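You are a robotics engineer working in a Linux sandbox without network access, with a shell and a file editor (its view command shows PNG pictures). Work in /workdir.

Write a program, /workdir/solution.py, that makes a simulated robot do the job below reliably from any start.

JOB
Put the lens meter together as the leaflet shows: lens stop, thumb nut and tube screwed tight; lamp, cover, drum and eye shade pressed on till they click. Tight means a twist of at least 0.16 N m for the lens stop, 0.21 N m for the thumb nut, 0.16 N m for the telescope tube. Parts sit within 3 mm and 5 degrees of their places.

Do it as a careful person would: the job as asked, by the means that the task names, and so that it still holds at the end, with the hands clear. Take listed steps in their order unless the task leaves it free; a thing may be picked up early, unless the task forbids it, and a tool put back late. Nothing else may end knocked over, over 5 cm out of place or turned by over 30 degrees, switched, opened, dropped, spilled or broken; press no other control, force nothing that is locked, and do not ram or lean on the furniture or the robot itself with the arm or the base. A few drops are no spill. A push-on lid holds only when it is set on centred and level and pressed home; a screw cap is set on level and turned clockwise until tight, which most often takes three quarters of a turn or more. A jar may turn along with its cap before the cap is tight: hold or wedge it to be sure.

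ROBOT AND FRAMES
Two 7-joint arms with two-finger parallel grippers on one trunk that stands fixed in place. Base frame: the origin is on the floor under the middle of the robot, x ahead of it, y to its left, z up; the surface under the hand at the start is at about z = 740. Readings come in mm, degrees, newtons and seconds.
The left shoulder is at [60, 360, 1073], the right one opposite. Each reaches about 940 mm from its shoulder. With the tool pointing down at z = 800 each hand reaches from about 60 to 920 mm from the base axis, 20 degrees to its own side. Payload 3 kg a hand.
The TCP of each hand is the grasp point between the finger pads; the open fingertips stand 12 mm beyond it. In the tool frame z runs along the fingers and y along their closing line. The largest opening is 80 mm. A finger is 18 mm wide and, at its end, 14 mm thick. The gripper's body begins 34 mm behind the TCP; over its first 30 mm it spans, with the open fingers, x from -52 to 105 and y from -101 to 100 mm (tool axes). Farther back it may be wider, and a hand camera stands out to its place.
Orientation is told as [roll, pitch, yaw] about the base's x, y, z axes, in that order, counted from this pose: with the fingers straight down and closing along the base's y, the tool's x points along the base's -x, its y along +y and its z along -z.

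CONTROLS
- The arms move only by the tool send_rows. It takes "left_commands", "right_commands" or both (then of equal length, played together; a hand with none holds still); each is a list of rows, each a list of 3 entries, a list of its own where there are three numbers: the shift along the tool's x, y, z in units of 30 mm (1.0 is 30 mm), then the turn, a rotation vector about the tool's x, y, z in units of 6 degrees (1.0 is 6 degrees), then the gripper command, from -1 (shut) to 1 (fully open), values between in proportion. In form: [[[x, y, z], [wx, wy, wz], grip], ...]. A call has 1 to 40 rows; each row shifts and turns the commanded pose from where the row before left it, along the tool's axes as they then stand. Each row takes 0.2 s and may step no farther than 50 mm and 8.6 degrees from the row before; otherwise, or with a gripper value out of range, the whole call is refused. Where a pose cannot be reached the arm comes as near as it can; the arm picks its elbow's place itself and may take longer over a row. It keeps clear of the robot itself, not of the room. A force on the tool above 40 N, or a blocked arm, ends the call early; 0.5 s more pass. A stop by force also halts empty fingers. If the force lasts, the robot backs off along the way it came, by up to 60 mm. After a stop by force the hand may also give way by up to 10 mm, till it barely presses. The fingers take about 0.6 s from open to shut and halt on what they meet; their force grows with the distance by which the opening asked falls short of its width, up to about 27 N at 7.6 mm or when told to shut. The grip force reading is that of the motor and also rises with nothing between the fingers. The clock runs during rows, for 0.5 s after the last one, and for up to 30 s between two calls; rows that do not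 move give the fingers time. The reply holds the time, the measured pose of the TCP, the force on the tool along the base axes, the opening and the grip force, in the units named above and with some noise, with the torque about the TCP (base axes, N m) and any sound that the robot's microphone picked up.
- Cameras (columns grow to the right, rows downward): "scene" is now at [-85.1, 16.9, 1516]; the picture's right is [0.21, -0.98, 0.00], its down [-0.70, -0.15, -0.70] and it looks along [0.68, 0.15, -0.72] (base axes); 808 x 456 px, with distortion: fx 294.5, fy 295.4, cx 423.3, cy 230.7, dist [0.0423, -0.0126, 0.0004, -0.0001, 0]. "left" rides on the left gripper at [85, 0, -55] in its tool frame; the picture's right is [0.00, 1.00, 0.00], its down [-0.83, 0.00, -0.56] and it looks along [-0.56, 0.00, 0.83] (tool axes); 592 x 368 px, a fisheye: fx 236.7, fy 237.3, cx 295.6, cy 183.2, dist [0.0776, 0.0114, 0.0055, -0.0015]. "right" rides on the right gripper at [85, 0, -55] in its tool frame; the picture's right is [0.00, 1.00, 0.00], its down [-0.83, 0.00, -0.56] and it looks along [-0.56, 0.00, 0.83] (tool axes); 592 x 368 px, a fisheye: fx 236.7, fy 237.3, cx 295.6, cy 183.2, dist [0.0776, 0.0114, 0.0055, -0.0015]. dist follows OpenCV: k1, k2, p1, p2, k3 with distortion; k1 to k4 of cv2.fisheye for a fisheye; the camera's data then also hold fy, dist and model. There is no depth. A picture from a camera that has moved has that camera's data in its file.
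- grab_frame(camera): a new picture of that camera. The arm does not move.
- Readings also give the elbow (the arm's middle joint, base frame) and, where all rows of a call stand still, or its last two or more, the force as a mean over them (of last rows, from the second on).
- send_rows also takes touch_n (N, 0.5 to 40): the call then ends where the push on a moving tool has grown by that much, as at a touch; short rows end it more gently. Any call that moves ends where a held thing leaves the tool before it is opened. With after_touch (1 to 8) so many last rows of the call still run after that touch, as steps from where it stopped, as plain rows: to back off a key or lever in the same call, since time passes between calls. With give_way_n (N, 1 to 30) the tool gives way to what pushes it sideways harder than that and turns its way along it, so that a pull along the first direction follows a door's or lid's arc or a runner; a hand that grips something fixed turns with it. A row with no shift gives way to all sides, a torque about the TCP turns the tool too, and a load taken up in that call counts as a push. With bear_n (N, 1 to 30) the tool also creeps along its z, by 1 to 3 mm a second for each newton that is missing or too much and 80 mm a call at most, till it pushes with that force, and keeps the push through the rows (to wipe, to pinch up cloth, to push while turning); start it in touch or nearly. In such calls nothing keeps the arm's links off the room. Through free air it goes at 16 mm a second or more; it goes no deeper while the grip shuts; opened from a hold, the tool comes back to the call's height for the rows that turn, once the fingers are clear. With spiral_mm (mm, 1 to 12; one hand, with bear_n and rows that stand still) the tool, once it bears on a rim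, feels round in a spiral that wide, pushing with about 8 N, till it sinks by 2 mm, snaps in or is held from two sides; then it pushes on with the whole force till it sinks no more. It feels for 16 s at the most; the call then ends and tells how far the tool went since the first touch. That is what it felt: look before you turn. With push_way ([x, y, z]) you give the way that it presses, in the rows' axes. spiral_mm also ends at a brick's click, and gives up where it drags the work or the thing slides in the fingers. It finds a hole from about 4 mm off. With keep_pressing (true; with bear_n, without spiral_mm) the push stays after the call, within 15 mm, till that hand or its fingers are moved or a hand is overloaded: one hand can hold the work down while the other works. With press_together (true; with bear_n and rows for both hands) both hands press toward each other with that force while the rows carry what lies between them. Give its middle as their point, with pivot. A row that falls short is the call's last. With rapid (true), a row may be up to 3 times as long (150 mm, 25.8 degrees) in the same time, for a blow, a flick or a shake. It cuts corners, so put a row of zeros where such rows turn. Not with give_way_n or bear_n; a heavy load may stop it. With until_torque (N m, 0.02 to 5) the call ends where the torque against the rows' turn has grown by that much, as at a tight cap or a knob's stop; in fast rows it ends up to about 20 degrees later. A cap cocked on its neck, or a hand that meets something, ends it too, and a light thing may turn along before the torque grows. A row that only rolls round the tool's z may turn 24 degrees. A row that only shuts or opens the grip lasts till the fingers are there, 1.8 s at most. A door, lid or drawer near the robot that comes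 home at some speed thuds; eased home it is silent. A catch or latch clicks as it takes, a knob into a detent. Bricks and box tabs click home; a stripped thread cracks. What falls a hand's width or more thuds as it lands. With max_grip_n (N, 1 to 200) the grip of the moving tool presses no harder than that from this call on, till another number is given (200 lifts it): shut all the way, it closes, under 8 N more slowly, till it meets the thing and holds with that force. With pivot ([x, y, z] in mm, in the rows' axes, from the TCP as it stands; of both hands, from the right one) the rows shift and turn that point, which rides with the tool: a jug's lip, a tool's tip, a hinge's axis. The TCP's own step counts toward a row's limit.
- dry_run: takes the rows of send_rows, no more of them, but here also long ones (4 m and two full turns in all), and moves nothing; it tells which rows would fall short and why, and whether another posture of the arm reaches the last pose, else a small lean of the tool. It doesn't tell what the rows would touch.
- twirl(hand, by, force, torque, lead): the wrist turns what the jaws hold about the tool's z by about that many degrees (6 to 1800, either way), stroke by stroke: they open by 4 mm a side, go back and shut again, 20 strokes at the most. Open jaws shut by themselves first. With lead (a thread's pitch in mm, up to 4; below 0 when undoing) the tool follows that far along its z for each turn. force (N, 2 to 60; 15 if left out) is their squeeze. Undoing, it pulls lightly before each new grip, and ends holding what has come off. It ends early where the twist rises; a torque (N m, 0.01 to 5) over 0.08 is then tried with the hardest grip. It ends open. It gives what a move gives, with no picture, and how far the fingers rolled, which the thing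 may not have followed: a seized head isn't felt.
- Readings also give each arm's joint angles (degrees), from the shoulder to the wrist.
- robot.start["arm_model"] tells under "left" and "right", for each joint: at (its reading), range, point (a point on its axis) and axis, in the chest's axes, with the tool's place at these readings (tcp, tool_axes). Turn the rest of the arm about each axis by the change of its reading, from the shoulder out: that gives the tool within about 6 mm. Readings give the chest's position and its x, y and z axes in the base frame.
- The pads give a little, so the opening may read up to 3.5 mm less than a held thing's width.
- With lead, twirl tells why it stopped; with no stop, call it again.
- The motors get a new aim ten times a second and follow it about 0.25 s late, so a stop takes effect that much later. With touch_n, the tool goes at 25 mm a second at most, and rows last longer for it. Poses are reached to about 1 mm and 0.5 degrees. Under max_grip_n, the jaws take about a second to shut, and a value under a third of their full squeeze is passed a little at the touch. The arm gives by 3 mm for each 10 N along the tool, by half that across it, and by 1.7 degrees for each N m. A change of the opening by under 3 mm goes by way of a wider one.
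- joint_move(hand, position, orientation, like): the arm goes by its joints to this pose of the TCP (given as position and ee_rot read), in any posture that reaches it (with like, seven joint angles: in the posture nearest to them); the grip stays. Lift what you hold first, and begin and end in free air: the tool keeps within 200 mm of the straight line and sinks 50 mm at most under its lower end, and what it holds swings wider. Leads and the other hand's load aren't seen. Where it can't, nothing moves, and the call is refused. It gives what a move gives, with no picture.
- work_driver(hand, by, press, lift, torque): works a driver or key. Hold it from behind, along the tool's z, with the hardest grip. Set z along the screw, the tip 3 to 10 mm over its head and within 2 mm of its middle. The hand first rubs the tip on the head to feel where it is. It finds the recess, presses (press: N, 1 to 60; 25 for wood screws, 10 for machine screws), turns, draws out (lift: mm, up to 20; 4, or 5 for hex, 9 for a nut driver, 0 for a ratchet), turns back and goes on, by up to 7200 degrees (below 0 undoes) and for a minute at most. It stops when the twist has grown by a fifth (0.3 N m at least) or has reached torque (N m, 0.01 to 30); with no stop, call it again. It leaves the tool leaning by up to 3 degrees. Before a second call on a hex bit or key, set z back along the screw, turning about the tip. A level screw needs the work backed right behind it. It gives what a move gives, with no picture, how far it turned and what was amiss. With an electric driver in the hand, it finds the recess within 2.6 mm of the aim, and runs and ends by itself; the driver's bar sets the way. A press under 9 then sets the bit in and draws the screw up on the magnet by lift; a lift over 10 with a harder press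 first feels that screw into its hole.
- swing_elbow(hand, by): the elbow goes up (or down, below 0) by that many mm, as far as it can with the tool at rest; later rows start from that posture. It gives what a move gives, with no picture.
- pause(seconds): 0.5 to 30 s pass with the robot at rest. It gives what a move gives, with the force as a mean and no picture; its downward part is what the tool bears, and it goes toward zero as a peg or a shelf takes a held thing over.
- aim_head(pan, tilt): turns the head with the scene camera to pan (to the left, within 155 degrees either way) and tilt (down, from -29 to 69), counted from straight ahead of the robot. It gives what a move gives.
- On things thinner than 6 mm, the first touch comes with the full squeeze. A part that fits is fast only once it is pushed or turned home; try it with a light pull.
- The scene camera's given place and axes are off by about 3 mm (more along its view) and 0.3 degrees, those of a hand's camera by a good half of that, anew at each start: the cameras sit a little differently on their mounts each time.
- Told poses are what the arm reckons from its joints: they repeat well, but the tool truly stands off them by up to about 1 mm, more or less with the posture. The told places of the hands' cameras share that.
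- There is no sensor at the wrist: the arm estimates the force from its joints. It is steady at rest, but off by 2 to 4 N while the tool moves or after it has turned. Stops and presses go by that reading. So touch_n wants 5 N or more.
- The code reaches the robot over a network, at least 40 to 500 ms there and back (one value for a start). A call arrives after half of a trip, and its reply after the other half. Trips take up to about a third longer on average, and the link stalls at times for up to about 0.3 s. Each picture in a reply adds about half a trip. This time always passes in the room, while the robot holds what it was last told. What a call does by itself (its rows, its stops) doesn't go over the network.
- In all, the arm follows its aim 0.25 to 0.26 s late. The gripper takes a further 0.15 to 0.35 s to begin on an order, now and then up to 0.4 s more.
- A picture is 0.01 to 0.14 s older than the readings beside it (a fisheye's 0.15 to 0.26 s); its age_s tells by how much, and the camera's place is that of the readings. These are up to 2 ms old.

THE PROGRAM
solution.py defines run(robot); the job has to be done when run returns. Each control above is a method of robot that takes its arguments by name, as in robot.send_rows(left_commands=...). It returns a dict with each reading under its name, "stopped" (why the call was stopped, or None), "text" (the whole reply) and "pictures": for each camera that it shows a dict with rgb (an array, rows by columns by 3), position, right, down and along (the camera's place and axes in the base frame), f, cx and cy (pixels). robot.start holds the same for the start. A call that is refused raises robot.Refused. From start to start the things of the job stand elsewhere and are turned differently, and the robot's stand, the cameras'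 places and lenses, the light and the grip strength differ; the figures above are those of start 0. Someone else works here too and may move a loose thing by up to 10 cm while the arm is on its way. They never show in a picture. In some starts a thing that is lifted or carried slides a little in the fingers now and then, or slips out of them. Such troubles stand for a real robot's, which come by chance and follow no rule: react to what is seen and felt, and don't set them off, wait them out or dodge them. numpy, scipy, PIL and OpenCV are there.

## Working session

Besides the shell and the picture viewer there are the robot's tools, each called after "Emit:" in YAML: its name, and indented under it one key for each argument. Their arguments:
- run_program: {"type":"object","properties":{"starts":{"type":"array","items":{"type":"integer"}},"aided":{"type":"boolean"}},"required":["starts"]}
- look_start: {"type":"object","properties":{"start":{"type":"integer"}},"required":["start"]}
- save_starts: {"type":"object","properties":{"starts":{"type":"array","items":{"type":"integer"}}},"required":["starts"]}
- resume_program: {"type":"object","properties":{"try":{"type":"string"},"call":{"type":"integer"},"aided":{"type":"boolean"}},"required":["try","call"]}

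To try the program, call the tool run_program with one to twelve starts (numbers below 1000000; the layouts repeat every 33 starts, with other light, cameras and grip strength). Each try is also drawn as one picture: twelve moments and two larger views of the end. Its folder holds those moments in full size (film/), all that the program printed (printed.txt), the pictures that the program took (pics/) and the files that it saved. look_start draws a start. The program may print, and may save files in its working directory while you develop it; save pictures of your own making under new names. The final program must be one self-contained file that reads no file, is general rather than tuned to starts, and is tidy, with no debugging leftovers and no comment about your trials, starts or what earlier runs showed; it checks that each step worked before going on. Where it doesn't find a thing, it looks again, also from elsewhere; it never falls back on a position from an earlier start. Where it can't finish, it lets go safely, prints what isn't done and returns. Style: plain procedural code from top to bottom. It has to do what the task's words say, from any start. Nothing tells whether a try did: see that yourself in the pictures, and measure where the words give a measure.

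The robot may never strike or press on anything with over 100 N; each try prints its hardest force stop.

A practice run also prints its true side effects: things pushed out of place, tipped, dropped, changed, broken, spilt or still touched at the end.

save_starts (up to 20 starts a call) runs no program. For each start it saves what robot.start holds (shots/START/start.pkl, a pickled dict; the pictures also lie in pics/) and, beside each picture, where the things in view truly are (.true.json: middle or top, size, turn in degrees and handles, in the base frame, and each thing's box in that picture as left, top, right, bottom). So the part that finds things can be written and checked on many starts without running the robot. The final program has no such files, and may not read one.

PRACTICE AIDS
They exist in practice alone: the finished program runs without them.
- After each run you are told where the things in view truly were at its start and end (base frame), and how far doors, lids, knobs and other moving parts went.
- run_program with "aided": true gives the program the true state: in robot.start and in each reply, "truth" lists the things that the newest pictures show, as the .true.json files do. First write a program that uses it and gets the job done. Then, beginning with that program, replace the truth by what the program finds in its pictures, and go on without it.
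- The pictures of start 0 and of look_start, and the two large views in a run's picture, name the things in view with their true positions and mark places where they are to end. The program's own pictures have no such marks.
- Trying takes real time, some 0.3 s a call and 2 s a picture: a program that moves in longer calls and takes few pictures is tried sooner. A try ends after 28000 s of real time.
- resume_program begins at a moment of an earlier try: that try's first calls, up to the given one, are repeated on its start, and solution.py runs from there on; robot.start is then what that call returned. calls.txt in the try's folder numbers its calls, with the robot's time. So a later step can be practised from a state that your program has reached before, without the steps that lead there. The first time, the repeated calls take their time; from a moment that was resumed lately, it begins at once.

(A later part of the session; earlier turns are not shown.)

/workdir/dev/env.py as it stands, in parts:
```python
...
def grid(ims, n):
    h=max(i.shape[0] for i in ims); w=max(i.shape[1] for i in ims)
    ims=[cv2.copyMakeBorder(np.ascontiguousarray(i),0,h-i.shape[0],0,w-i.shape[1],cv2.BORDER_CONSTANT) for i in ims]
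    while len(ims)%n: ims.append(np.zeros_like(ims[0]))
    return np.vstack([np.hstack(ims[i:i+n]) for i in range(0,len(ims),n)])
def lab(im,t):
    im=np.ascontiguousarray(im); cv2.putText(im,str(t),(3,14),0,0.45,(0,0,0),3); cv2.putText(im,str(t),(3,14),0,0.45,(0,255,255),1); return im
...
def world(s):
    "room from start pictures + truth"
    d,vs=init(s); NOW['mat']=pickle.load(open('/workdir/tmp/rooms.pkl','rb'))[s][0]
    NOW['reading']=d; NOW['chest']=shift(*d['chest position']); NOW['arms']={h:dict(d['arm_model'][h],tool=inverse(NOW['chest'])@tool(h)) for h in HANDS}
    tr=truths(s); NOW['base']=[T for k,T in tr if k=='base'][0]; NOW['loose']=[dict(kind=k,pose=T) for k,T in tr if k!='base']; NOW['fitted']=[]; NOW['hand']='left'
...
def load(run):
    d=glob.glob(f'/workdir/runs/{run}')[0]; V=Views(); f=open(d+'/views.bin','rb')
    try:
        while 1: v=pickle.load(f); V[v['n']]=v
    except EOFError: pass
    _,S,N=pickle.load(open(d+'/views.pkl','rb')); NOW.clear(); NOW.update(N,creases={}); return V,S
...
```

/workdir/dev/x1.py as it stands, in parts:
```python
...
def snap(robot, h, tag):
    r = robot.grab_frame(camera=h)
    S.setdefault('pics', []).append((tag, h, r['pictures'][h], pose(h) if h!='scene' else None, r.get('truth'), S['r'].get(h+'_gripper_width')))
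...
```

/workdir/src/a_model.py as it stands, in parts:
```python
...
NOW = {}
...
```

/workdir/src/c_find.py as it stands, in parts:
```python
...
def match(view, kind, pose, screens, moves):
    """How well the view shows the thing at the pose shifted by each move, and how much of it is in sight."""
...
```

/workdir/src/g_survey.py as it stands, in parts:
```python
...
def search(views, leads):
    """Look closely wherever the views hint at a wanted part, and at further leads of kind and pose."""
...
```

View /workdir/tmp/a.png

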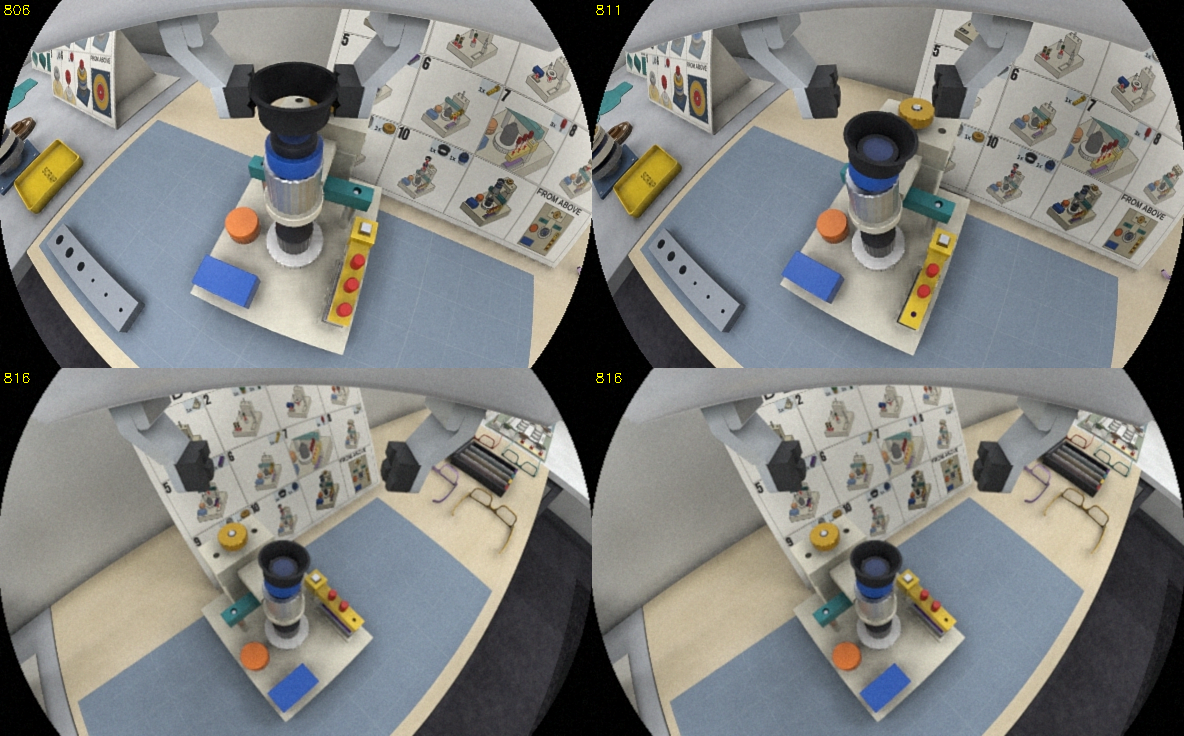

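```bash
cd /workdir && python - <<'E'
import glob,re
for f in sorted(glob.glob('runs/0*/full.txt')):
    L=[l for l in open(f) if re.match(r' +#\d+ [\d.]+ |\w+ #',l)]; k=''; o=[]
    for i,l in enumerate(L):
        if l[0]!=' ': k=l.split()[0]
        elif "'snap" in l or "'pop" in l:
            F=lambda s:(re.search(r' F\[(.*?)\]',s) or [0,'0'])[1].split(',')[-1].strip()
            o.append(f"{k}:{'POP' if 'pop' in l else ''}{'T' if 'changed by' in l else ''}{'B' if 'bear_n' in l else ''}{F(L[i-1])}>{F(l)}>{F(L[i+1]) if i+1<len(L) else ''}")
    print(f[5:17],' '.join(o))
E
grep -h -B2 -A1 "'pop" runs/00*/full.txt runs/01[0-5]*/full.txt | cut -c1-300; sed -n '/^missing/,$p' runs/016_start9/log.txt | cut -c1-170 | head -60
```

```text
009_start7/f lamp:T1.2>-0.2>24.2 lamp:POP24.2>0.3>-0.4 cover:B3.0>-0.3>26.3 cover:POP26.3>-0.8>-0.1 drum:T1.8>-1.2>23.3
010_start7/f 
011_start7/f 
012_start7/f :T-1.5>1.7>-0.4
013_start15/ lamp:T-0.2>-0.7>-1.3
013_start2/f lamp:T1.5>0.3>0.4 cover:B0.4>0.3>-0.7 drum:T0.6>1.2>-0.5 stop:POP4.8>-1.1>0
013_start25/ lamp:T-0.3>-0.2>-0.8
013_start28/ lamp:T-0.4>-0.6>-0.2 cover:B-0.3>0.9>-0.5 shade:T-1.3>0.9>1.7
014_start15/ 
014_start2/f 
014_start28/ 
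014_start3/f 
014_start4/f 
014_start7/f 
015_start28/ 
015_start3/f 
015_start4/f 
015_start7/f 
016_start0/f lamp:T-2.2>-0.2>-0.1 cover:T2.6>1.3>-0.4 drum:T-2.3>0.5>0.7
016_start1/f lamp:T0.5>-1.1>0.6 cover:T0.5>-1.7>0.5 drum:T-1.4>-0.1>0.4 shade:T-0.2>1.5>0.9
016_start10/ lamp:T1.3>-3.2>-0.9
016_start11/ lamp:T-1.7>-0.2>-0.5 cover:T-2.2>-3.8>1.8 drum:T-0.4>1.8>1.0
016_start14/ lamp:T1.7>-1.7>0.3
016_start21/ lamp:T1.6>2.9>0.0
016_start29/ lamp:1.3>10.8>-1.8 cover:T0.7>-2.3>-0.7 drum:T0.0>-0.4>0.6 shade:T-1.1>0.2>0.6
016_start30/ lamp:T0.5>-2.8>0.5 cover:T-0.7>1.3>0.3 drum:B0.2>0.3>0.7 shade:T-1.1>0.5>0.3
016_start5/f lamp:T0.9>-3.4>-0.5 cover:T0.9>-3.4>-1.3 drum:T-3.1>0.6>1.1 shade:3.8>6.5>-1.4 shade:POP6.5>-1.4>-4.8
016_start6/f lamp:B-0.2>0.5>0.4 cover:T0.7>-0.6>-1.0 drum:T-0.6>-2.5>-0.4 shade:T0.0>-0.3>-0.1
016_start8/f lamp:T0.4>-1.3>1.4 cover:T-0.6>-0.1>1.5 drum:T0.8>-1.3>0.2
016_start9/f 
      #39 74.7 send_r {'left_commands': 10, 'bear_n': 25, 'push_way': [0.14, -0.0, 0.99]} p[598.1, 62.8, 819.6] r[-0.1, -8.2, -0.8] F[-5.5, 5.2, 24.2] T[0.09, 0.07, 0.09] w14.8 g34.0 q[24, 31, 5, 118, -15, 25, 40]  {"left joints allow a turn about the tool's z of": [280.0, -130.0]}
  press None [ 0.95 -0.05 -0.36]
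      #41 77.0 send_r {'left_commands': 2} p[598.9, 62.5, 819.7] r[0.0, -8.2, -0.8] F[-1.0, -1.2, 0.3] T[0.03, -0.04, 0.07] w21.8 g0.0 q[24, 31, 5, 118, -15, 25, 40]  {"left joints allow a turn about the tool's z of": [280.0, -130.0], 'heard': 'pop'}
      #42 78.6 send_r {'left_commands': 4} p[597.5, 63.7, 847.2] r[0.1, -7.7, -0.8] F[0.6, 0.0, -0.4] T[-0.03, 0.23, -0.05] w21.8 g0.0 q[23, 28, 6, 118, -14, 28, 39]  {"left joints allow a turn about the tool's z of": [280.0, -130.0]}
--
      #127 204.9 send_r {'left_commands': 10, 'bear_n': 25, 'push_way': [-0.53, 0.01, 0.85]} p[531.5, 106.7, 800.0] r[-0.2, 32.6, 179.0] F[-4.3, 3.2, 26.3] T[0.17, -0.05, -0.05] w52.5 g34.0 q[15, 27, 10, 129, -112, 17, -50]  {"left joints allow a turn about the tool's z of": [230.0, -210.0]}
  press None [ 0.83  3.11 -0.36]
      #129 207.2 send_r {'left_commands': 2} p[531.5, 106.8, 799.9] r[-0.2, 32.6, 179.0] F[-0.7, 0.2, -0.8] T[0.01, -0.2, -0.1] w58.6 g0.1 q[15, 27, 10, 129, -112, 17, -50]  {"left joints allow a turn about the tool's z of": [230.0, -210.0], 'heard': 'pop'}
      #130 208.7 send_r {'left_commands': 4} p[531.3, 106.6, 829.5] r[-0.3, 32.2, 178.9] F[-0.8, -0.7, -0.1] T[0.09, -0.12, -0.13] w58.6 g0.2 q[15, 22, 9, 132, -104, 15, -58]  {"left joints allow a turn about the tool's z of": [150.0, -180.0]}
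--
SETBACK the left hand did not get where it was sent
      #193 361.4 send_r {'left_commands': 2} p[672.6, 55.6, 807.4] r[-1.1, -8.3, 47.7] F[-17.8, 14.4, 4.8] T[-0.36, -0.64, -0.36] w74.9 g0.1 q[41, 44, -15, 97, 4, 37, 75]  {'stops so far': '6, the hardest at 40 N'}
      #194 363.2 send_r {'left_commands': 6} p[677.1, 51.0, 867.1] r[-0.4, -8.2, 47.7] F[-0.5, 0.2, -1.1] T[0.12, -0.09, -0.27] w79.7 g0.0 q[42, 39, -16, 96, 3, 44, 75]  {'heard': 'pop', 'stops so far': '6, the hardest at 40 N'}
        miss [ 0.8 -0.1 -0.1] [ 0.  -0.  -0.1]
missing []
lamp #55 t=132.1 left pitch 0->0 yaw -20->-50 w16 cost 25.9  VIA [ 592.63 -175.73]
  above 0.62 [-0.52 -0.3 ]
  near 0.51 [ 0.02  0.07 -0.01]
  width 14.4 off [-0.06  0.13  0.01] [-0.  -0.2  0.1]
lamp #69 t=166.5 right pitch -66->24 yaw 170->-160 w16 cost 22.1  VIA [ 605.51 -171.04]
  above 0.63 [0.24 0.22]
  near 0.59 [-0.02 -0.42 -0.  ]
  width 14.4 off [-0.05 -0.22 -0.86] [-0.12  0.1  -0.08]
lamp #85 t=209.5 left pitch -66->24 yaw -160->-28 w16 cost 7.8  
  above 0.52 [1.6 2.6]
  near 0.5 [-0.21  0.06 -0.  ]
  width 14.4 off [-0.2  -0.29 -0.55] [ 0.31 -0.1   0.08]
  dry row 6, 7 (row 6: the arm is stretched; short by 5.0 mm and 3.0 degrees; another posture of the arm reaches the last pose)
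SETBACK 100 the robot refused a move (it found no way there; nothing moved)
found base 0.67 [800. -19. 771.] 
     lead lamp 0.49 [ 595. -173.  748.] up [-1. -0.  0.]
     lead lamp 0.36 [ 585. -171.  754.] 
     lead lamp 0.34 [ 588. -177.  754.] 
     lead lamp 0.32 [ 585. -166.  754.] 
     lead lamp 0.31 [ 982. -342.  748.] up [-1.  0.  0.]
  inspect [ 595.12 -173.22  747.94]
     maybe lamp 0.51 [ 595. -173.  748.] up [-1.  0.  0.]
     maybe lamp 0.34 [ 589. -176.  754.] 
     maybe lamp 0.34 [ 589. -176.  754.] 
     maybe lamp 0.32 [ 588. -175.  754.] 
     maybe lamp 0.28 [ 591. -173.  750.] up [-0.  0. -1.]
found lamp 0.51 [ 595. -173.  748.] up [-1.  0.  0.]
missing []
lamp #132 t=311.1 right pitch 24->-66 yaw 17->133 w16 cost 7.5  
  above 0.58 [0.45 0.57]
  near 0.63 [ 0.53 -0.14 -0.  ]
  width 14.6 off [ 0.49 -0.24 -0.06] [-0.02 -0.3   0.18]
  in hand 0.34 0.65 [-0.79  0.03 -1.11] 0.0 wide 0.52 [-1.14 -0.06 -0.37] -6.3 14.6
  base 0.63 [-1.48  0.01  0.18] [0.1  0.15 0.2 ]
    #147 touch; line 
  down [ 0.02  0.24 12.51]
    #148 it sank and bears again, or is held from two sides; the commanded pose is now the measured one {'the right tool went since the first touch': [-1.3, 0.8, -11.7]}
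  spiral [-1.28  1.24  0.41]
    #149 touch; line 
  press [-1.18  1.34  0.41]
    #150 touch; line 
  press [-1.08  1.24  0.31]
  in hand 0.73 0.65 [-0.35 -0.05 -0.51] -0.0 wide 0.76 [-1.04 -0.02 -0.83] 6.7 14.6
  base 0.64 [-0.17  0.06 -0.13] [ 0.08  0.11 -0.06]
    #157 touch; line 
  down [-0.52  0.65 12.43]
    #158 it sank and bears again, or is held from two sides; the commanded pose is now the measured one {'the right tool went since the first touch': [-1.0, 0.4, -11.4]}
  spiral [-1.82  1.15  0.43]
    #159 touch; line 
  press [-1.72  1.35  0.43]
    #160 touch; line 
  press [-1.62  1.25  0.23]
SETBACK 164 the lamp did not go home
found base 0.66 [800. -19. 771.] 
     lead lamp 0.48 [ 596. -172.  748.] up [-1.  0.  0.]
     lead lamp 0.34 [ 590. -173.  754.] 
     lead lamp 0.34 [ 590. -174.  754.] 
     lead lamp 0.32 [ 967. -375.  748.] up [-1.  0. -0.]
     lead lamp 0.31 [ 987. -339.  750.] up [-0.  0. -1.]
```

```bash
cd /workdir && sed -n '1,/^missing/p' runs/016_start9/log.txt | cut -c1-150 | tail -n 28 | grep -v "lead\|maybe"; echo; grep -h "dry" runs/016*/log.txt | sed 's/.*(row [0-9]*: //; s/short by [0-9.]* mm and [0-9.]* degrees//' | sort | uniq -c; echo; sed -n '/^wheel #/,$p' runs/016_start14/log.txt | cut -c1-150 | grep -v "lead" | head -40
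```

```text
found nut 0.75 [ 747. -337.  749.] 
found pin 0.74 [705.  85. 757.] 
found pin 0.74 [689. 190. 757.] 
found pad 0.74 [815. 125. 747.] 
found pin 0.69 [787.  84. 757.] 
found battery 0.65 [662. 277. 764.] 
found battery 0.63 [932. 257. 764.] 
found eyepiece 0.61 [ 598. -307.  758.] 
found lamp 0.6 [648.  51. 754.] 
found tube 0.56 [ 797. -138.  764.] 
lamp #19 t=29.2 right pitch 8->8 yaw 40->2 w16 cost 1.5  
  above 0.61 [1.56 1.75]
  near 0.12 [ 0.01  0.02 -0.  ]
SETBACK 24 the lamp is not where it was
found base 0.66 [800. -19. 771.] 
  inspect [669.11 133.69 750.29]
found lamp 0.58 [669. 135. 750.] up [-0. -0. -1.]
missing []

      8 joint 1 at its end (1 is at the shoulder); ; another posture of the arm reaches the last pose)
      1 joint 1, 2 at its end (1 is at the shoulder); ; another posture of the arm reaches the last pose)
      1 joint 1, 5 at its end (1 is at the shoulder); ; another posture of the arm reaches the last pose)
      1 joint 2, 7 at its end (1 is at the shoulder); ; another posture of the arm reaches the last pose)
      1 joint 6 at its end (1 is at the shoulder); ; another posture of the arm reaches the last pose)
     25 the arm is stretched; ; another posture of the arm reaches the last pose)
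      1 the arm would meet the other arm; ; another posture of the arm reaches the last pose)
      1 the arm would meet the other arm; ; no clear posture reaches the last pose from here; it does with the tool turned by [1.0, 15.0, 0.0] degrees about the base axes)
      1 the arm would meet the other arm; ; no clear posture reaches the last pose from here; it does with the tool turned by [11.0, 10.0, 0.0] degrees about the base axes)
      1 the arm would meet the other arm; ; no clear posture reaches the last pose from here; it does with the tool turned by [14.0, -5.0, 0.0] degrees about the base axes)
      1 the arm would meet the other arm; ; no clear posture reaches the last pose from here; it does with the tool turned by [15.0, 3.0, 0.0] degrees about the base axes)
      2 the arm would meet the other arm; ; no clear posture reaches the last pose from here; it does with the tool turned by [5.0, 14.0, 0.0] degrees about the base axes)
      1 the arm would meet the other arm; ; no clear posture reaches the last pose from here; it does with the tool turned by [8.0, -13.0, 0.0] degrees about the base axes)
      1 the arm would meet the other arm; ; no clear posture reaches the last pose from here; it does with the tool turned by [9.0, 12.0, 0.0] degrees about the base axes)

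wheel #72 t=136.2 left pitch 24->24 yaw -30->-19 w56 cost 5.6  
  above 0.7 [-0.03  1.11]
  near 0.23 [ 0.06  0.25 -0.04]
SETBACK 77 the wheel is not where it was
found base 0.67 [ 640. -168.  771.] 
  inspect [809.56 -46.94 746.  ]
  dry row 4, 5, 6, 7, 8, 9 (row 4: the arm is stretched; short by 2.0 mm and 3.0 degrees; another posture of the arm reaches the last pose)
  dry row 6, 7, 8, 9, 10, 11, 12 (row 6: the arm is stretched; short by 4.0 mm and 15.0 degrees; another posture of the arm reaches the last pose)
VIEW SETBACK the robot refused a move (it found no way there; nothing moved)
     maybe wheel 0.74 [810. -45. 746.] 
     maybe wheel 0.74 [810. -45. 746.] up [-0. -0. -1.]
     maybe wheel 0.31 [803. -42. 768.] up [-1.  0.  0.]
found wheel 0.74 [810. -45. 746.] 
missing []
wheel #110 t=210.0 left pitch 24->24 yaw -30->-19 w56 cost 5.5  
  above 0.65 [ 0.08 -0.49]
  near 0.24 [0.29 0.2  0.01]
SETBACK 115 the wheel is not where it was
found base 0.68 [ 640. -168.  771.] 
  inspect [809.6  -46.65 746.  ]
  dry row 4, 5, 6, 7, 8, 9 (row 4: the arm is stretched; short by 2.0 mm and 3.0 degrees; another posture of the arm reaches the last pose)
     maybe wheel 0.72 [810. -45. 746.] 
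     maybe wheel 0.72 [810. -45. 746.] up [-0. -0. -1.]
     maybe wheel 0.28 [799. -48. 768.] up [-1. -0.  0.]
     maybe wheel 0.28 [800. -41. 768.] up [-1. -0.  0.]
found wheel 0.72 [810. -45. 746.] 
missing []
wheel #147 t=283.8 left pitch 24->24 yaw -30->-19 w56 cost 5.5  
  above 0.71 [ 0.31 -0.01]
  near 0.24 [ 0.12  0.16 -0.04]
SETBACK 152 the wheel is not where it was
found base 0.68 [ 640. -168.  771.] 
  inspect [809.27 -46.88 746.  ]
  dry row 4, 5, 6, 7, 8, 9 (row 4: the arm is stretched; short by 1.0 mm and 5.0 degrees; another posture of the arm reaches the last pose)
     maybe wheel 0.7 [810. -45. 746.] up [-0.  0. -1.]
     maybe wheel 0.7 [810. -45. 746.] 
     maybe wheel 0.28 [800. -47. 768.] up [-1. -0.  0.]
     maybe wheel 0.27 [799. -44. 768.] up [-1. -0.  0.]
found wheel 0.7 [810. -45. 746.] up [-0.  0. -1.]
missing []
```

```bash
cd /workdir/dev && python - <<'E'
from env import *
ims=[]
for run,ns in (('016_start9',(24,26,52)),('016_start14',(75,77,100))):
    V,S=load(run)
    for n in ns:
        n=min(V,key=lambda k:abs(k-n)); ims.append(lab(cv2.resize(np.uint8(V[n]['rgb'])[::-1,::-1,::-1],None,fx=.8,fy=.8),f'{run} {n}'))
        print(run,n,[(t['centre'],t['foot_top_z']) for t in V[n]['truth'] or [] if t['name'] in('target lamp' if '9' in run else 'axis wheel',)])
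cv2.imwrite('../tmp/a.png',grid(ims,3))
E
```

```text
016_start9 24 [([669.0, 135.0, 752.0], [740.0, 765.0])]
016_start9 24 [([669.0, 135.0, 752.0], [740.0, 765.0])]
016_start9 52 [([669.0, 135.0, 752.0], [740.0, 765.0])]
016_start14 75 [([810.0, -45.0, 746.0], [740.0, 752.0])]
016_start14 77 [([810.0, -45.0, 746.0], [740.0, 752.0])]
016_start14 101 [([810.0, -45.0, 746.0], [740.0, 752.0])]
```

View /workdir/tmp/a.png

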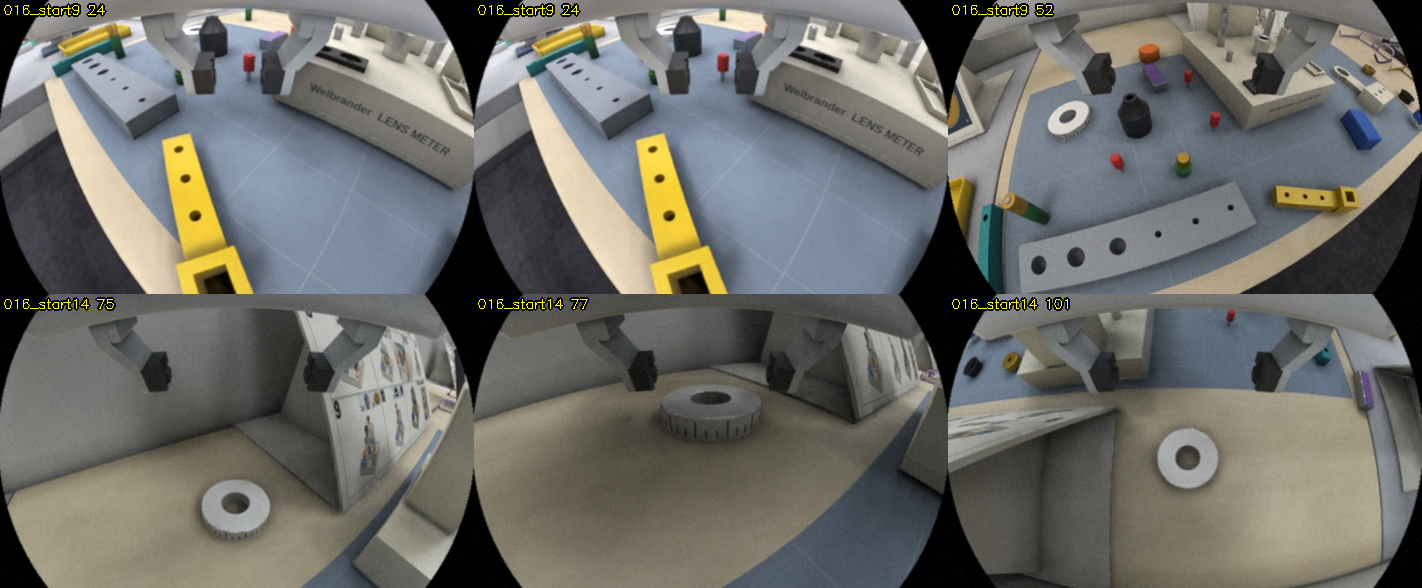

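```bash
cd /workdir
for s in 0 1 6 8 11 29 30; do echo "== $s"; grep -E "strokes|tighten" runs/016_start$s/log.txt | sed 's/\] \[.*//' | cut -c1-110; done; echo; grep -h "in hand" -B0 runs/016*/log.txt | awk '{print}' | python -c "
import sys,re
for l in sys.stdin:
    n=[float(x) for x in re.findall(r'-?\d+\.\d*',l)]
    if abs(n[2])+abs(n[4])>1.4 or abs(n[5])>0.8: print(l.strip())"; grep -A12 "^bridge #" runs/016_start1/log.txt | head -8; sed -n '/^stop #/,$p' runs/016_start30/log.txt | grep -v "lead\|maybe\|far': '[0-9], the hardest at [0-9]* N'}$" | cut -c1-200 | sed -n '10,50p'
```

```text
== 0
  strokes left 40 lean -8.0 cost 6.4
  tighten 0.33 [0.27 0.25 0.34
  strokes left 85 lean 0.0 cost 2.1
  tighten -0.0 [-0.04  0.03 -0.03  0.12  0.07 -0.02 -0.07  0.04 -0.06  0.03  0.01 -0.02
  tighten -0.04 [-0.04  0.    0.02  0.    0.08  0.14  0.1   0.13 -0.01  0.04  0.01  0.13
  tighten -0.03 [-0.17 -0.05 -0.08 -0.15 -0.05 -0.03 -0.04 -0.09 -0.07 -0.02 -0.02 -0.16
  tighten 0.26 [ 0.25  0.15  0.06 -0.03 -0.02 -0.01  0.07 -0.12 -0.11 -0.15  0.12  0.15
== 1
  strokes right 40 lean -8.0 cost 6.5
  tighten 0.42 [0.27 0.37
  strokes right 85 lean 0.0 cost 2.1
  tighten -0.01 [ 0.01  0.02  0.02  0.05 -0.03  0.03  0.05 -0.04  0.05 -0.1  -0.05 -0.04
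  tighten -0.12 [ 0.   -0.02 -0.11 -0.14 -0.04  0.01  0.   -0.02 -0.05 -0.08 -0.08 -0.07
  tighten -0.04 [-0.13 -0.11 -0.14 -0.16 -0.15 -0.1   0.07 -0.03  0.03  0.03  0.01 -0.02
  tighten 0.3 [0.26 0.4 
  strokes right 85 lean 0.0 cost 2.1
  tighten 0.77 [0.79
== 6
  strokes right 30 lean -8.0 cost 8.3
  tighten 0.42 [0.23 0.45
  strokes right 85 lean 0.0 cost 2.1
  tighten 0.01 [-0.04 -0.08 -0.14 -0.17 -0.17 -0.18 -0.18 -0.19 -0.17 -0.13 -0.21 -0.19
  tighten -0.02 [ 0.08  0.1   0.05  0.07  0.06 -0.03 -0.07 -0.06 -0.08 -0.03 -0.07 -0.04
  tighten 0.0 [-0.02 -0.1  -0.09 -0.03 -0.01 -0.01 -0.15 -0.25 -0.27 -0.3  -0.25 -0.21
  tighten 0.18 [0.08 0.33 0.43
  tighten 0.38 [-0.15 -0.02  0.22  0.32  0.45
  strokes right 85 lean 0.0 cost 2.1
  tighten 0.64 [0.27 0.08 0.04 0.69
== 8
  strokes left 40 lean -8.0 cost 6.4
  tighten 0.21 [0.23 0.34
  strokes right 85 lean 0.0 cost 2.1
  tighten 0.03 [-0.13  0.05 -0.09  0.1   0.04 -0.02 -0.22  0.07 -0.02  0.21  0.04 -0.07
  tighten 0.0 [ 0.04  0.11  0.01  0.07 -0.07 -0.13  0.01 -0.02  0.21  0.07 -0.05  0.01
  tighten 0.04 [-0.02  0.02 -0.23 -0.08  0.03 -0.16  0.01  0.1  -0.16  0.03 -0.17  0.06
  tighten -0.06 [ 0.17 -0.08  0.15  0.12  0.08  0.2   0.24  0.1   0.03  0.2   0.06 -0.01
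  tighten 0.05 [ 0.    0.01  0.17  0.07 -0.04  0.15  0.16  0.03  0.01  0.04  0.15  0.09
  tighten 0.36 [-0.12 -0.28 -0.03  0.28  0.14  0.28  0.3   0.45
  strokes right 85 lean 0.0 cost 2.1
  tighten 0.4 [0.25 0.4 
== 11
  strokes left 40 lean -8.0 cost 6.5
  tighten 0.33 [0.39
== 29
  strokes left 40 lean -8.0 cost 6.4
  tighten 0.52 [0.26 0.56
  strokes right 85 lean 0.0 cost 2.1
  tighten -0.03 [0.04 0.07 0.09 0.12 0.16 0.12 0.07 0.1  0.12 0.18 0.2  0.2 
  tighten -0.02 [-0.06 -0.05 -0.02  0.    0.04 -0.02 -0.04 -0.04  0.    0.02  0.07  0.03
  tighten -0.02 [ 0.02 -0.01  0.06  0.12  0.1   0.11  0.13  0.18  0.16  0.13  0.16  0.09
  tighten 0.17 [ 0.22  0.15  0.13 -0.05  0.22  0.31  0.15  0.49
  tighten 0.2 [ 0.34  0.25  0.18  0.16  0.08  0.14 -0.05  0.32  0.4 
  strokes right 85 lean 0.0 cost 2.1
  tighten 0.74 [0.03 0.06 0.32 0.85
== 30
  strokes left 40 lean -8.0 cost 6.4
  tighten 0.41 [0.18 0.44
  strokes right 85 lean 0.0 cost 2.1
  tighten 0.04 [ 0.04 -0.04 -0.12 -0.06 -0.08 -0.07 -0.06 -0.11 -0.11 -0.13 -0.11 -0.09
  tighten 0.04 [ 0.02  0.03  0.05  0.02 -0.02  0.    0.02  0.12  0.04  0.04 -0.01 -0.04
  tighten -0.01 [ 0.01  0.   -0.03  0.04  0.04  0.11  0.08  0.08  0.04  0.02  0.12  0.04
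  tighten 0.11 [ 0.2   0.1   0.    0.04  0.02  0.01 -0.01 -0.05 -0.05  0.09  0.25  0.09
  tighten 0.17 [ 0.2   0.2   0.04  0.08  0.04  0.16  0.08  0.03 -0.   -0.02  0.02  0.14
  tighten 0.19 [ 0.22  0.19  0.21  0.15  0.14  0.17  0.13  0.1  -0.03 -0.04 -0.12  0.16
  strokes right 85 lean 0.0 cost 2.1
  tighten 0.4 [0.16 0.05 0.26 0.3  0.41

in hand 0.71 0.65 [-0.96 -0.01 -1.07] 0.0 wide 0.81 [-1.06  0.04 -0.7 ] 3.4 14.7
bridge #474 t=852.9 right pitch -0->-0 yaw -2->7 w42 cost 1.1  
  above 0.82 [ 0.63 -0.44]
  near 0.77 [ 0.07 -0.33 -0.01]
  width 41.9 off [ 0.81 -0.1  -0.09] [0.   0.1  0.07]
  in hand 0.67 0.58 [ 0.   -0.09 -0.01] 0.0 wide 0.67 [ 0.13 -0.08 -0.08] 0.1 41.9
  base 0.81 [-1.82  0.18  0.63] [ 0.12 -0.11  0.2 ]
    #490 touch; line 
  down [0.59 0.46 7.31]
VIEW SETBACK the left hand did not get where it was sent
    #159 the force on the tool passed its limit at 54 N (the readings are from after the stop); the commanded pose is now the measured one 
found stop 0.76 [853. 318. 759.] 
missing []
stop #159 t=271.6 left pitch 8->8 yaw 30->-30 w33 cost 1.1  
    #161 the force on the tool passed its limit at 44 N (the readings are from after the stop); the commanded pose is now the measured one 
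SETBACK 161 the left hand did not get where it was sent
    #164 the force on the tool passed its limit at 81 N (the readings are from after the stop); the commanded pose is now the measured one 
VIEW SETBACK the left hand did not get where it was sent
    #165 the force on the tool passed its limit at 40 N (the readings are from after the stop); the commanded pose is now the measured one 
found base 0.67 [624.  38. 771.] 
missing []
stop #179 t=300.7 left pitch 8->8 yaw 60->-30 w33 cost 1.6  
  above 0.77 [-0.01 -1.6 ]
  near 0.74 [-0.06  0.36 -0.02]
  width 32.1 off [-0.72 -0.33 -0.02] [ 0.23 -0.1   0.2 ]
  in hand 0.42 0.66 [-0.05 -0.09 -0.04] -0.0 wide 0.61 [-2.77 -0.2   1.96] 2.3 32.1
  base 0.78 [-1.41  0.23  0.18] [-0.01 -0.14 -0.18]
    #195 touch; line 
  down [ 0.26 -0.17  0.32]
  strokes left 40 lean -8.0 cost 6.4
  base 0.81 [ 0.45 -0.04  0.45] [ 0.1  -0.14  0.02]
  tighten 0.41 [0.18 0.44] [31.3 31.3]
  seated 0.73 0.73 1.0 [0.  0.  0.5]
table #271 t=456.4 left pitch -0->-0 yaw 11->-90 w14 cost 11.2 SLANT [-20.   0.  -0.] 
  above 0.82 [1.81 1.02]
  near 0.68 [-0.13  0.5  -0.02]
  width 15.4 off [0.51 0.38 0.7 ] [-0.    0.04 -0.19]
  in hand 0.86 0.77 [ 0.56 -0.02  1.1 ] 0.5 wide 0.94 [-1.55 -0.09  2.6 ] 0.3 13.2
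  base 0.75 [-1.22  0.28 -0.21] [-0.14 -0.04  0.25]
    #285 touch; line 
  down [0.06 0.2  0.91]
  seated 0.74 0.74 1.0 [-0.7 -0.7  0. ]
pad #288 t=490.5 left pitch 8->8 yaw -73->0 w18 cost 3.2  
  above 0.83 [-0.    1.94]
  near 0.76 [ 0.78 -0.75  0.03]
  width 17.3 off [ 0.69 -0.16 -0.16] [-0.01 -0.1  -0.05]
  in hand 0.64 0.55 [-0.03 -0.08 -0.03] -0.5 wide 0.72 [-1.49 -0.08  1.15] -1.2 17.3
  base 0.72 [ 0.73 -0.11 -0.24] [ 0.04 -0.04 -0.35]
    #302 touch; line 
  down [0.97 0.03 0.55]Traceback (most recent call last):
  File "<string>", line 5, in <module>
    if abs(n[2])+abs(n[4])>1.4 or abs(n[5])>0.8: print(l.strip())
           ~^^^
IndexError: list index out of range
```

```bash
cd /workdir && for s in 0 29 30; do grep -E "tighten" runs/016_start$s/log.txt | grep " 2[89]\.[0-9 ] " | tail -n +4; done; grep -h -o " g[0-9.]* q" runs/016_start30/full.txt | sort -t g -k2 -n | tail -1; for s in 0 1 5 6 8 9 10 11 14 21 29 30; do grep -E "w1[0-9]\.[0-9] g" runs/016_start$s/full.txt | grep -o " g[0-9.]* " | sort -t g -k2 -n | tail -1; done | tr -d '\n'; echo; grep -E "^ +#(15[3-9]|16[0-6]) " runs/016_start30/full.txt | cut -c7-200; grep -E "^ +#(49[0-9]) |in hand|spiral" runs/016_start1/full.txt | grep -A8 "#490" | cut -c1-330 | sed 's/q\[[^]]*\]//'
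```

```text
  tighten 0.26 [ 0.25  0.15  0.06 -0.03 -0.02 -0.01  0.07 -0.12 -0.11 -0.15  0.12  0.15] [28.8 29.1 29.1 29.3 29.3 29.3 29.1 29.  28.6 28.2 28.2 28.2]
  tighten 0.17 [ 0.22  0.15  0.13 -0.05  0.22  0.31  0.15  0.49] [29.1 28.8 28.5 28.2 28.2 28.2 28.2 28.2]
  tighten 0.2 [ 0.34  0.25  0.18  0.16  0.08  0.14 -0.05  0.32  0.4 ] [29.1 29.1 29.1 29.1 28.8 28.5 28.2 28.2 28.2]
  tighten 0.11 [ 0.2   0.1   0.    0.04  0.02  0.01 -0.01 -0.05 -0.05  0.09  0.25  0.09] [28.9 28.9 29.2 29.2 29.2 29.2 28.9 28.6 28.1 28.1 28.1 28.1]
  tighten 0.17 [ 0.2   0.2   0.04  0.08  0.04  0.16  0.08  0.03 -0.   -0.02  0.02  0.14] [28.4 28.6 28.9 29.2 29.2 29.2 29.2 28.9 28.6 28.4 28.1 28.1]
  tighten 0.19 [ 0.22  0.19  0.21  0.15  0.14  0.17  0.13  0.1  -0.03 -0.04 -0.12  0.16] [28.1 28.6 28.9 28.9 29.2 29.2 29.2 28.9 28.9 28.6 28.1 28.1]
 g21.7 q
 g27.5  g35.8  g25.5  g31.7  g33.4  g45.8  g44.4  g21.7  g45.1  g42.4  g36.8  g21.7 
#155 267.9 send_r {'left_commands': 40} p[851.3, 301.2, 978.9] r[1.9, 1.4, -106.4] F[-12.3, 2.8, -0.5] T[-0.09, -0.51, -0.13] w79.9 g0.1 q[10, 55, -11, 48, 8, 75, -105] stopped in row 19 (left h
#156 269.2 send_r {'left_commands': 4} p[850.5, 301.4, 1012.4] r[0.6, 1.1, -106.5] F[-28.8, 1.1, -11.0] T[-0.1, -0.43, -0.44] w79.9 g0.0 q[8, 59, -10, 36, 8, 85, -104]  
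#158 270.6 send_r {'left_commands': 40} p[851.7, 301.8, 1009.6] r[2.2, 1.5, -106.8] F[-31.5, 2.0, -4.8] T[0.07, -1.26, -0.23] w79.9 g0.2 q[9, 55, -10, 43, 8, 79, -105] stopped in row 4 (left han
#159 271.6 send_r {'left_commands': 4} p[852.2, 301.8, 1009.4] r[2.6, 1.7, -106.9] F[-31.5, 2.6, -6.9] T[0.06, -1.19, -0.07] w79.9 g0.1 q[9, 54, -11, 45, 8, 78, -105] stopped in row 2 (left hand
#161 275.8 send_r {'left_commands': 36} p[853.0, 288.2, 1008.7] r[4.6, 2.1, -98.6] F[-12.0, 0.8, 0.6] T[-0.03, -0.84, -0.16] w79.9 g0.0 q[11, 52, -12, 50, 8, 74, -96] stopped in row 8 (left hand
#162 277.2 send_r {'left_commands': 4} p[852.0, 289.0, 1056.3] r[3.3, 1.7, -98.1] F[-8.6, -0.1, -1.6] T[0.0, -0.35, -0.13] w79.9 g0.1 q[8, 61, -10, 27, 8, 90, -94]  
#164 280.0 send_r {'left_commands': 23} p[857.6, 283.0, 1047.9] r[9.4, 1.7, -94.5] F[-1.2, 1.2, -3.0] T[-0.07, -0.2, -0.03] w79.9 g0.1 q[13, 48, -12, 53, 8, 70, -92] stopped in row 1 (left hand)
#165 280.6 send_r {'left_commands': 4} p[858.4, 283.6, 1051.8] r[9.6, 1.9, -94.7] F[-6.6, 1.8, -0.8] T[-0.18, -0.52, -0.08] w79.9 g0.0 q[12, 48, -12, 52, 8, 71, -92] stopped in row 1 (left hand)
      #490 883.7 send_r {'right_commands': 25, 'touch_n': 7} p[657.3, 28.7, 895.8] r[0.0, -0.5, 7.2] F[-1.0, -0.5, -0.6] T[0.01, 0.06, 0.1] w41.9 g34.7  stopped in row 22 (right hand): the force on the tool changed by as much as was asked; the commanded pose now lies on the row's line, as far along a
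      #491 900.8 send_r {'right_commands': 5, 'bear_n': 8, 'spiral_mm': 3, 'push_way': [0.0, 0.0, 1.0]} p[657.2, 29.1, 895.7] r[0.0, 0.1, 7.3] F[-3.6, 3.5, 7.6] T[-0.2, -0.18, -0.02] w41.9 g35.1   {'the right tool went since the first touch': [-0.7, 0.2, -0.2]}
  spiral [0.49 0.86 7.21]
      #492 917.6 send_r {'right_commands': 5, 'bear_n': 8, 'spiral_mm': 3, 'push_way': [0.0, 0.0, 1.0]} p[658.1, 28.9, 896.1] r[1.2, 0.5, 7.7] F[-8.9, 6.9, 3.8] T[0.08, 0.09, -0.06] w41.9 g35.0   {'the right tool went since the first touch': [1.1, -0.2, 0.3]}
  spiral [1.39 0.66 7.61]
      #493 919.0 send_r {'right_commands': 4} p[663.5, 20.9, 938.3] r[1.0, 0.7, 7.2] F[-0.1, 1.7, -1.1] T[-0.13, 0.17, 0.04] w41.9 g35.0   
      #494 920.1 send_r {'right_commands': 3} p[656.4, 30.0, 944.7] r[0.2, -0.3, 7.4] F[-0.1, 1.0, -2.0] T[0.11, 0.02, 0.01] w41.9 g34.9   
  in hand 0.22 0.3 [-0.02  0.13 -0.01] -0.7 wide 0.23 [-0.13  0.06  0.36] -1.4 41.9
      #497 925.5 send_r {'right_commands': 22} p[625.3, -295.2, 775.7] r[-0.1, -0.3, -2.2] F[-0.9, -0.1, -0.9] T[0.07, -0.11, 0.29] w41.9 g35.2   
```

```bash
cd /workdir
for s in 5 11 30 0 1; do grep -m2 -B2 -A1 -E "dry.*(joint|other arm)" runs/016_start$s/full.txt | grep -v "miss\|^--\|width\|SETB" | sed -E 's/F\[.*q\[/q[/; s/\(1 is at the shoulder\)//' | cut -c3-190; done; python - <<'E'
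import glob,re,numpy as np
Q=[]
for f in glob.glob('/workdir/runs/016*/full.txt'):
    for l in open(f):
        m=re.search(r"'(left|right)_commands.* p(\[.*?\]) r(\[.*?\]).* q(\[.*?\])",l)
        if m: p=eval(m[2]); Q.append([p[0],p[1]*(1 if m[1]=='left' else -1),p[2]]+eval(m[4]))
Q=np.array(Q); print(np.percentile(Q[:,3:],[0,1,10,50,90,99,100],axis=0))
k=(abs(Q[:,0]-330)<5)&(abs(Q[:,1]-470)<5); print(np.unique(Q[k][:,3:],axis=0)[::12])
E
cd dev; python -c "
from env import *
world(0); a=NOW['arms']['left']; print(np.array(a['at']),np.array(a['point']),np.array(a['axis']))"
```

```text
    #368 657.3 send_r {'left_commands': 2, 'max_grip_n': 200} p[612.9, 289.8, 766.3] r[-0.1, 0.1, -9.9] q[140, -47, -135, 119, -56, 38, 34]  
dry row 11, 12, 13 (row 11: joint 1 at its end ; short by 39.0 mm and 1.0 degrees; another posture of the arm reaches the last pose)
    #371 660.7 send_r {'left_commands': 10} p[612.5, 289.4, 1060.0] r[-0.1, 0.0, -10.0] q[106, -22, -93, 117, -24, 64, 14]  
    #415 740.8 send_r {'left_commands': 2, 'max_grip_n': 200} p[613.1, 289.6, 765.9] r[0.1, 0.1, -10.0] q[122, -70, -114, 117, -81, 61, 43]  
dry row 11, 12, 13 (row 11: joint 1 at its end ; short by 38.0 mm and 15.0 degrees; another posture of the arm reaches the last pose)
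    #418 744.1 send_r {'left_commands': 10} p[612.6, 289.9, 1059.5] r[0.0, 0.1, -10.1] q[110, -55, -82, 113, -55, 84, 34]  
eckpoint pin 298
n #298 t=539.7 right pitch -0->-0 yaw 40->1 w10 cost 0.4  
dry row 12 (row 12: the arm would meet the other arm; short by 9.0 mm and 2.0 degrees; no clear posture reaches the last pose from here; it does with the tool turned by [1.0, 15.0, 0.0] de
    #300 547.9 send_r {'right_commands': 8} p[486.0, 173.5, 1060.4] r[0.2, -0.8, 1.1] q[95, 37, -58, 86, 32, 74, 33]  
    #351 645.5 send_r {'left_commands': 16} p[331.1, 470.5, 1059.7] r[-0.1, -0.1, -0.1] q[34, -70, -46, 158, -43, 86, 18]  
dry row 12, 13 (row 12: the arm would meet the other arm; short by 3.0 mm and 0.0 degrees; no clear posture reaches the last pose from here; it does with the tool turned by [9.0, 12.0, 0.0
    #353 646.4 send_r {'right_commands': 1} p[329.9, -469.8, 1059.5] r[0.0, 0.0, 0.1] q[46, -83, -51, 156, -51, 98, 27]  
    #410 718.1 send_r {'left_commands': 2, 'max_grip_n': 200} p[681.3, 247.8, 754.5] r[-0.1, -8.2, -111.3] q[133, -77, -114, 99, -72, 61, -68]  
dry row 9, 10, 11, 12, 13 (row 9: joint 1 at its end ; short by 8.0 mm and 2.0 degrees; another posture of the arm reaches the last pose)
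    #413 721.1 send_r {'left_commands': 11} p[680.8, 247.2, 1059.9] r[-0.1, -8.2, -111.4] q[126, -60, -90, 95, -52, 85, -71]  
    #457 796.2 send_r {'left_commands': 2, 'max_grip_n': 200} p[684.0, 247.9, 754.1] r[-0.1, -8.0, -112.5] q[134, -76, -116, 99, -70, 60, -70]  
dry row 12, 13 (row 12: joint 1, 5 at its end ; short by 9.0 mm and 2.0 degrees; another posture of the arm reaches the last pose)
    #460 799.1 send_r {'left_commands': 11} p[684.5, 247.7, 1059.9] r[-0.1, -8.0, -112.5] q[127, -57, -92, 94, -49, 84, -74]  
    #593 977.3 send_r {'right_commands': 24} p[873.0, -277.5, 896.2] r[-0.1, 19.9, -99.8] q[-162, -75, 130, 37, 68, 81, 87]  
dry row 2, 3, 4, 5, 6, 7 (row 2: joint 1 at its end ; short by 4.0 mm and 9.0 degrees; another posture of the arm reaches the last pose)
    #596 980.2 send_r {'right_commands': 8} p[871.3, -277.5, 988.6] r[0.3, 20.1, -100.0] q[-164, -75, 112, 27, 84, 92, 92]  {'right hand out of reach, approached as far as the arm can': 'r
    #815 1513.4 send_r {'left_commands': 24} p[795.2, 133.8, 953.5] r[-0.1, 20.0, 179.9] q[154, -60, -115, 83, -72, 59, -129]  
dry row 6, 7, 8, 9, 10, 11 (row 6: joint 1 at its end ; short by 3.0 mm and 3.0 degrees; another posture of the arm reaches the last pose)
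    #818 1515.4 send_r {'left_commands': 6} p[794.5, 133.9, 1059.7] r[-0.1, 20.0, 179.9] q[154, -54, -110, 78, -64, 67, -134]  
    #137 286.6 send_r {'left_commands': 2, 'max_grip_n': 200} p[473.1, 81.5, 753.8] r[0.1, -8.0, -79.3] q[147, -55, -125, 130, -80, 36, 3]  
dry row 5, 6, 7, 8, 9, 10, 11, 12, 13 (row 5: joint 1 at its end ; short by 12.0 mm and 5.0 degrees; another posture of the arm reaches the last pose)
    #140 289.6 send_r {'left_commands': 11} p[472.2, 81.5, 1059.3] r[0.1, -7.9, -79.3] q[115, -46, -73, 131, -44, 65, -14]  
    #183 383.0 send_r {'left_commands': 2, 'max_grip_n': 200} p[469.3, 82.3, 755.5] r[0.0, -15.8, -79.7] q[145, -55, -127, 132, -84, 26, 4]  
dry row 10, 11, 12, 13 (row 10: joint 1, 2 at its end ; short by 5.0 mm and 7.0 degrees; another posture of the arm reaches the last pose)
    #186 385.9 send_r {'left_commands': 11} p[469.1, 82.0, 1060.1] r[0.0, -15.9, -79.7] q[111, -49, -72, 135, -45, 57, -15]  
[[-164.    -94.   -147.     24.   -164.    -33.   -209.  ]
 [-138.    -85.   -134.     48.    -81.      5.63 -172.37]
 [ -71.7   -62.    -56.     68.    -38.     25.    -87.  ]
 [  22.     37.      0.    100.      0.     51.     -3.  ]
 [  71.     52.     59.7   146.     47.     71.     66.  ]
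 [ 144.     72.    131.    162.     88.     97.    100.37]
 [ 164.     99.    145.    174.    117.    103.    120.  ]]
[[-145.   72.  133.  158.  -44.   87.   19.]
 [ -90.  -82.   51.  156.   51.   98.  -72.]
 [ -77.  -70.   46.  158.   43.   85.  -62.]
 [ -55.  -55.   30.  161.   25.   72.  -45.]
 [ -35.  -50.   12.  162.   10.   67.  -31.]
 [ -22.  -48.    0.  162.    0.   66.  -22.]
 [ -16.  -48.   -6.  162.   -4.   66.  -19.]
 [ -10.  -49.  -12.  162.  -10.   68.  -13.]
 [  -8.  -50.  -13.  162.  -11.   68.  -12.]
 [  -4.  -50.  -17.  162.  -14.   68.   -9.]
 [   2.  -52.  -23.  161.  -19.   69.   -6.]
 [   4.  -52.  -24.  161.  -20.   70.   -4.]
 [  11.  -56.  -30.  160.  -26.   73.    1.]
 [  14.  -57.  -32.  161.  -28.   74.    3.]
 [  22.  -61.  -38.  160.  -34.   78.    9.]
 [  33.  -70.  -46.  158.  -42.   86.   18.]
 [  46.  -84.  -51.  156.  -51.   98.   27.]
 [ 120.   57. -146.  160.   29.   74.  -49.]]
[  5.06 -23.62   6.71 145.86   3.16  57.63   9.53] [[ 60.  360.    0. ]
 [ 60.  360.    0. ]
 [-66.1 371.2 289.5]
 [  7.8 354.9 322.4]
 [370.5 289.5 186.5]
 [370.5 289.5 186.5]
 [457.3 275.   79.5]] [[ 0.    0.   -1.  ]
 [ 0.09  1.    0.  ]
 [ 0.4  -0.04 -0.92]
 [ 0.19  0.98  0.05]
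 [-0.83  0.14  0.54]
 [ 0.17  0.99  0.  ]
 [-0.   -0.    1.  ]]
```

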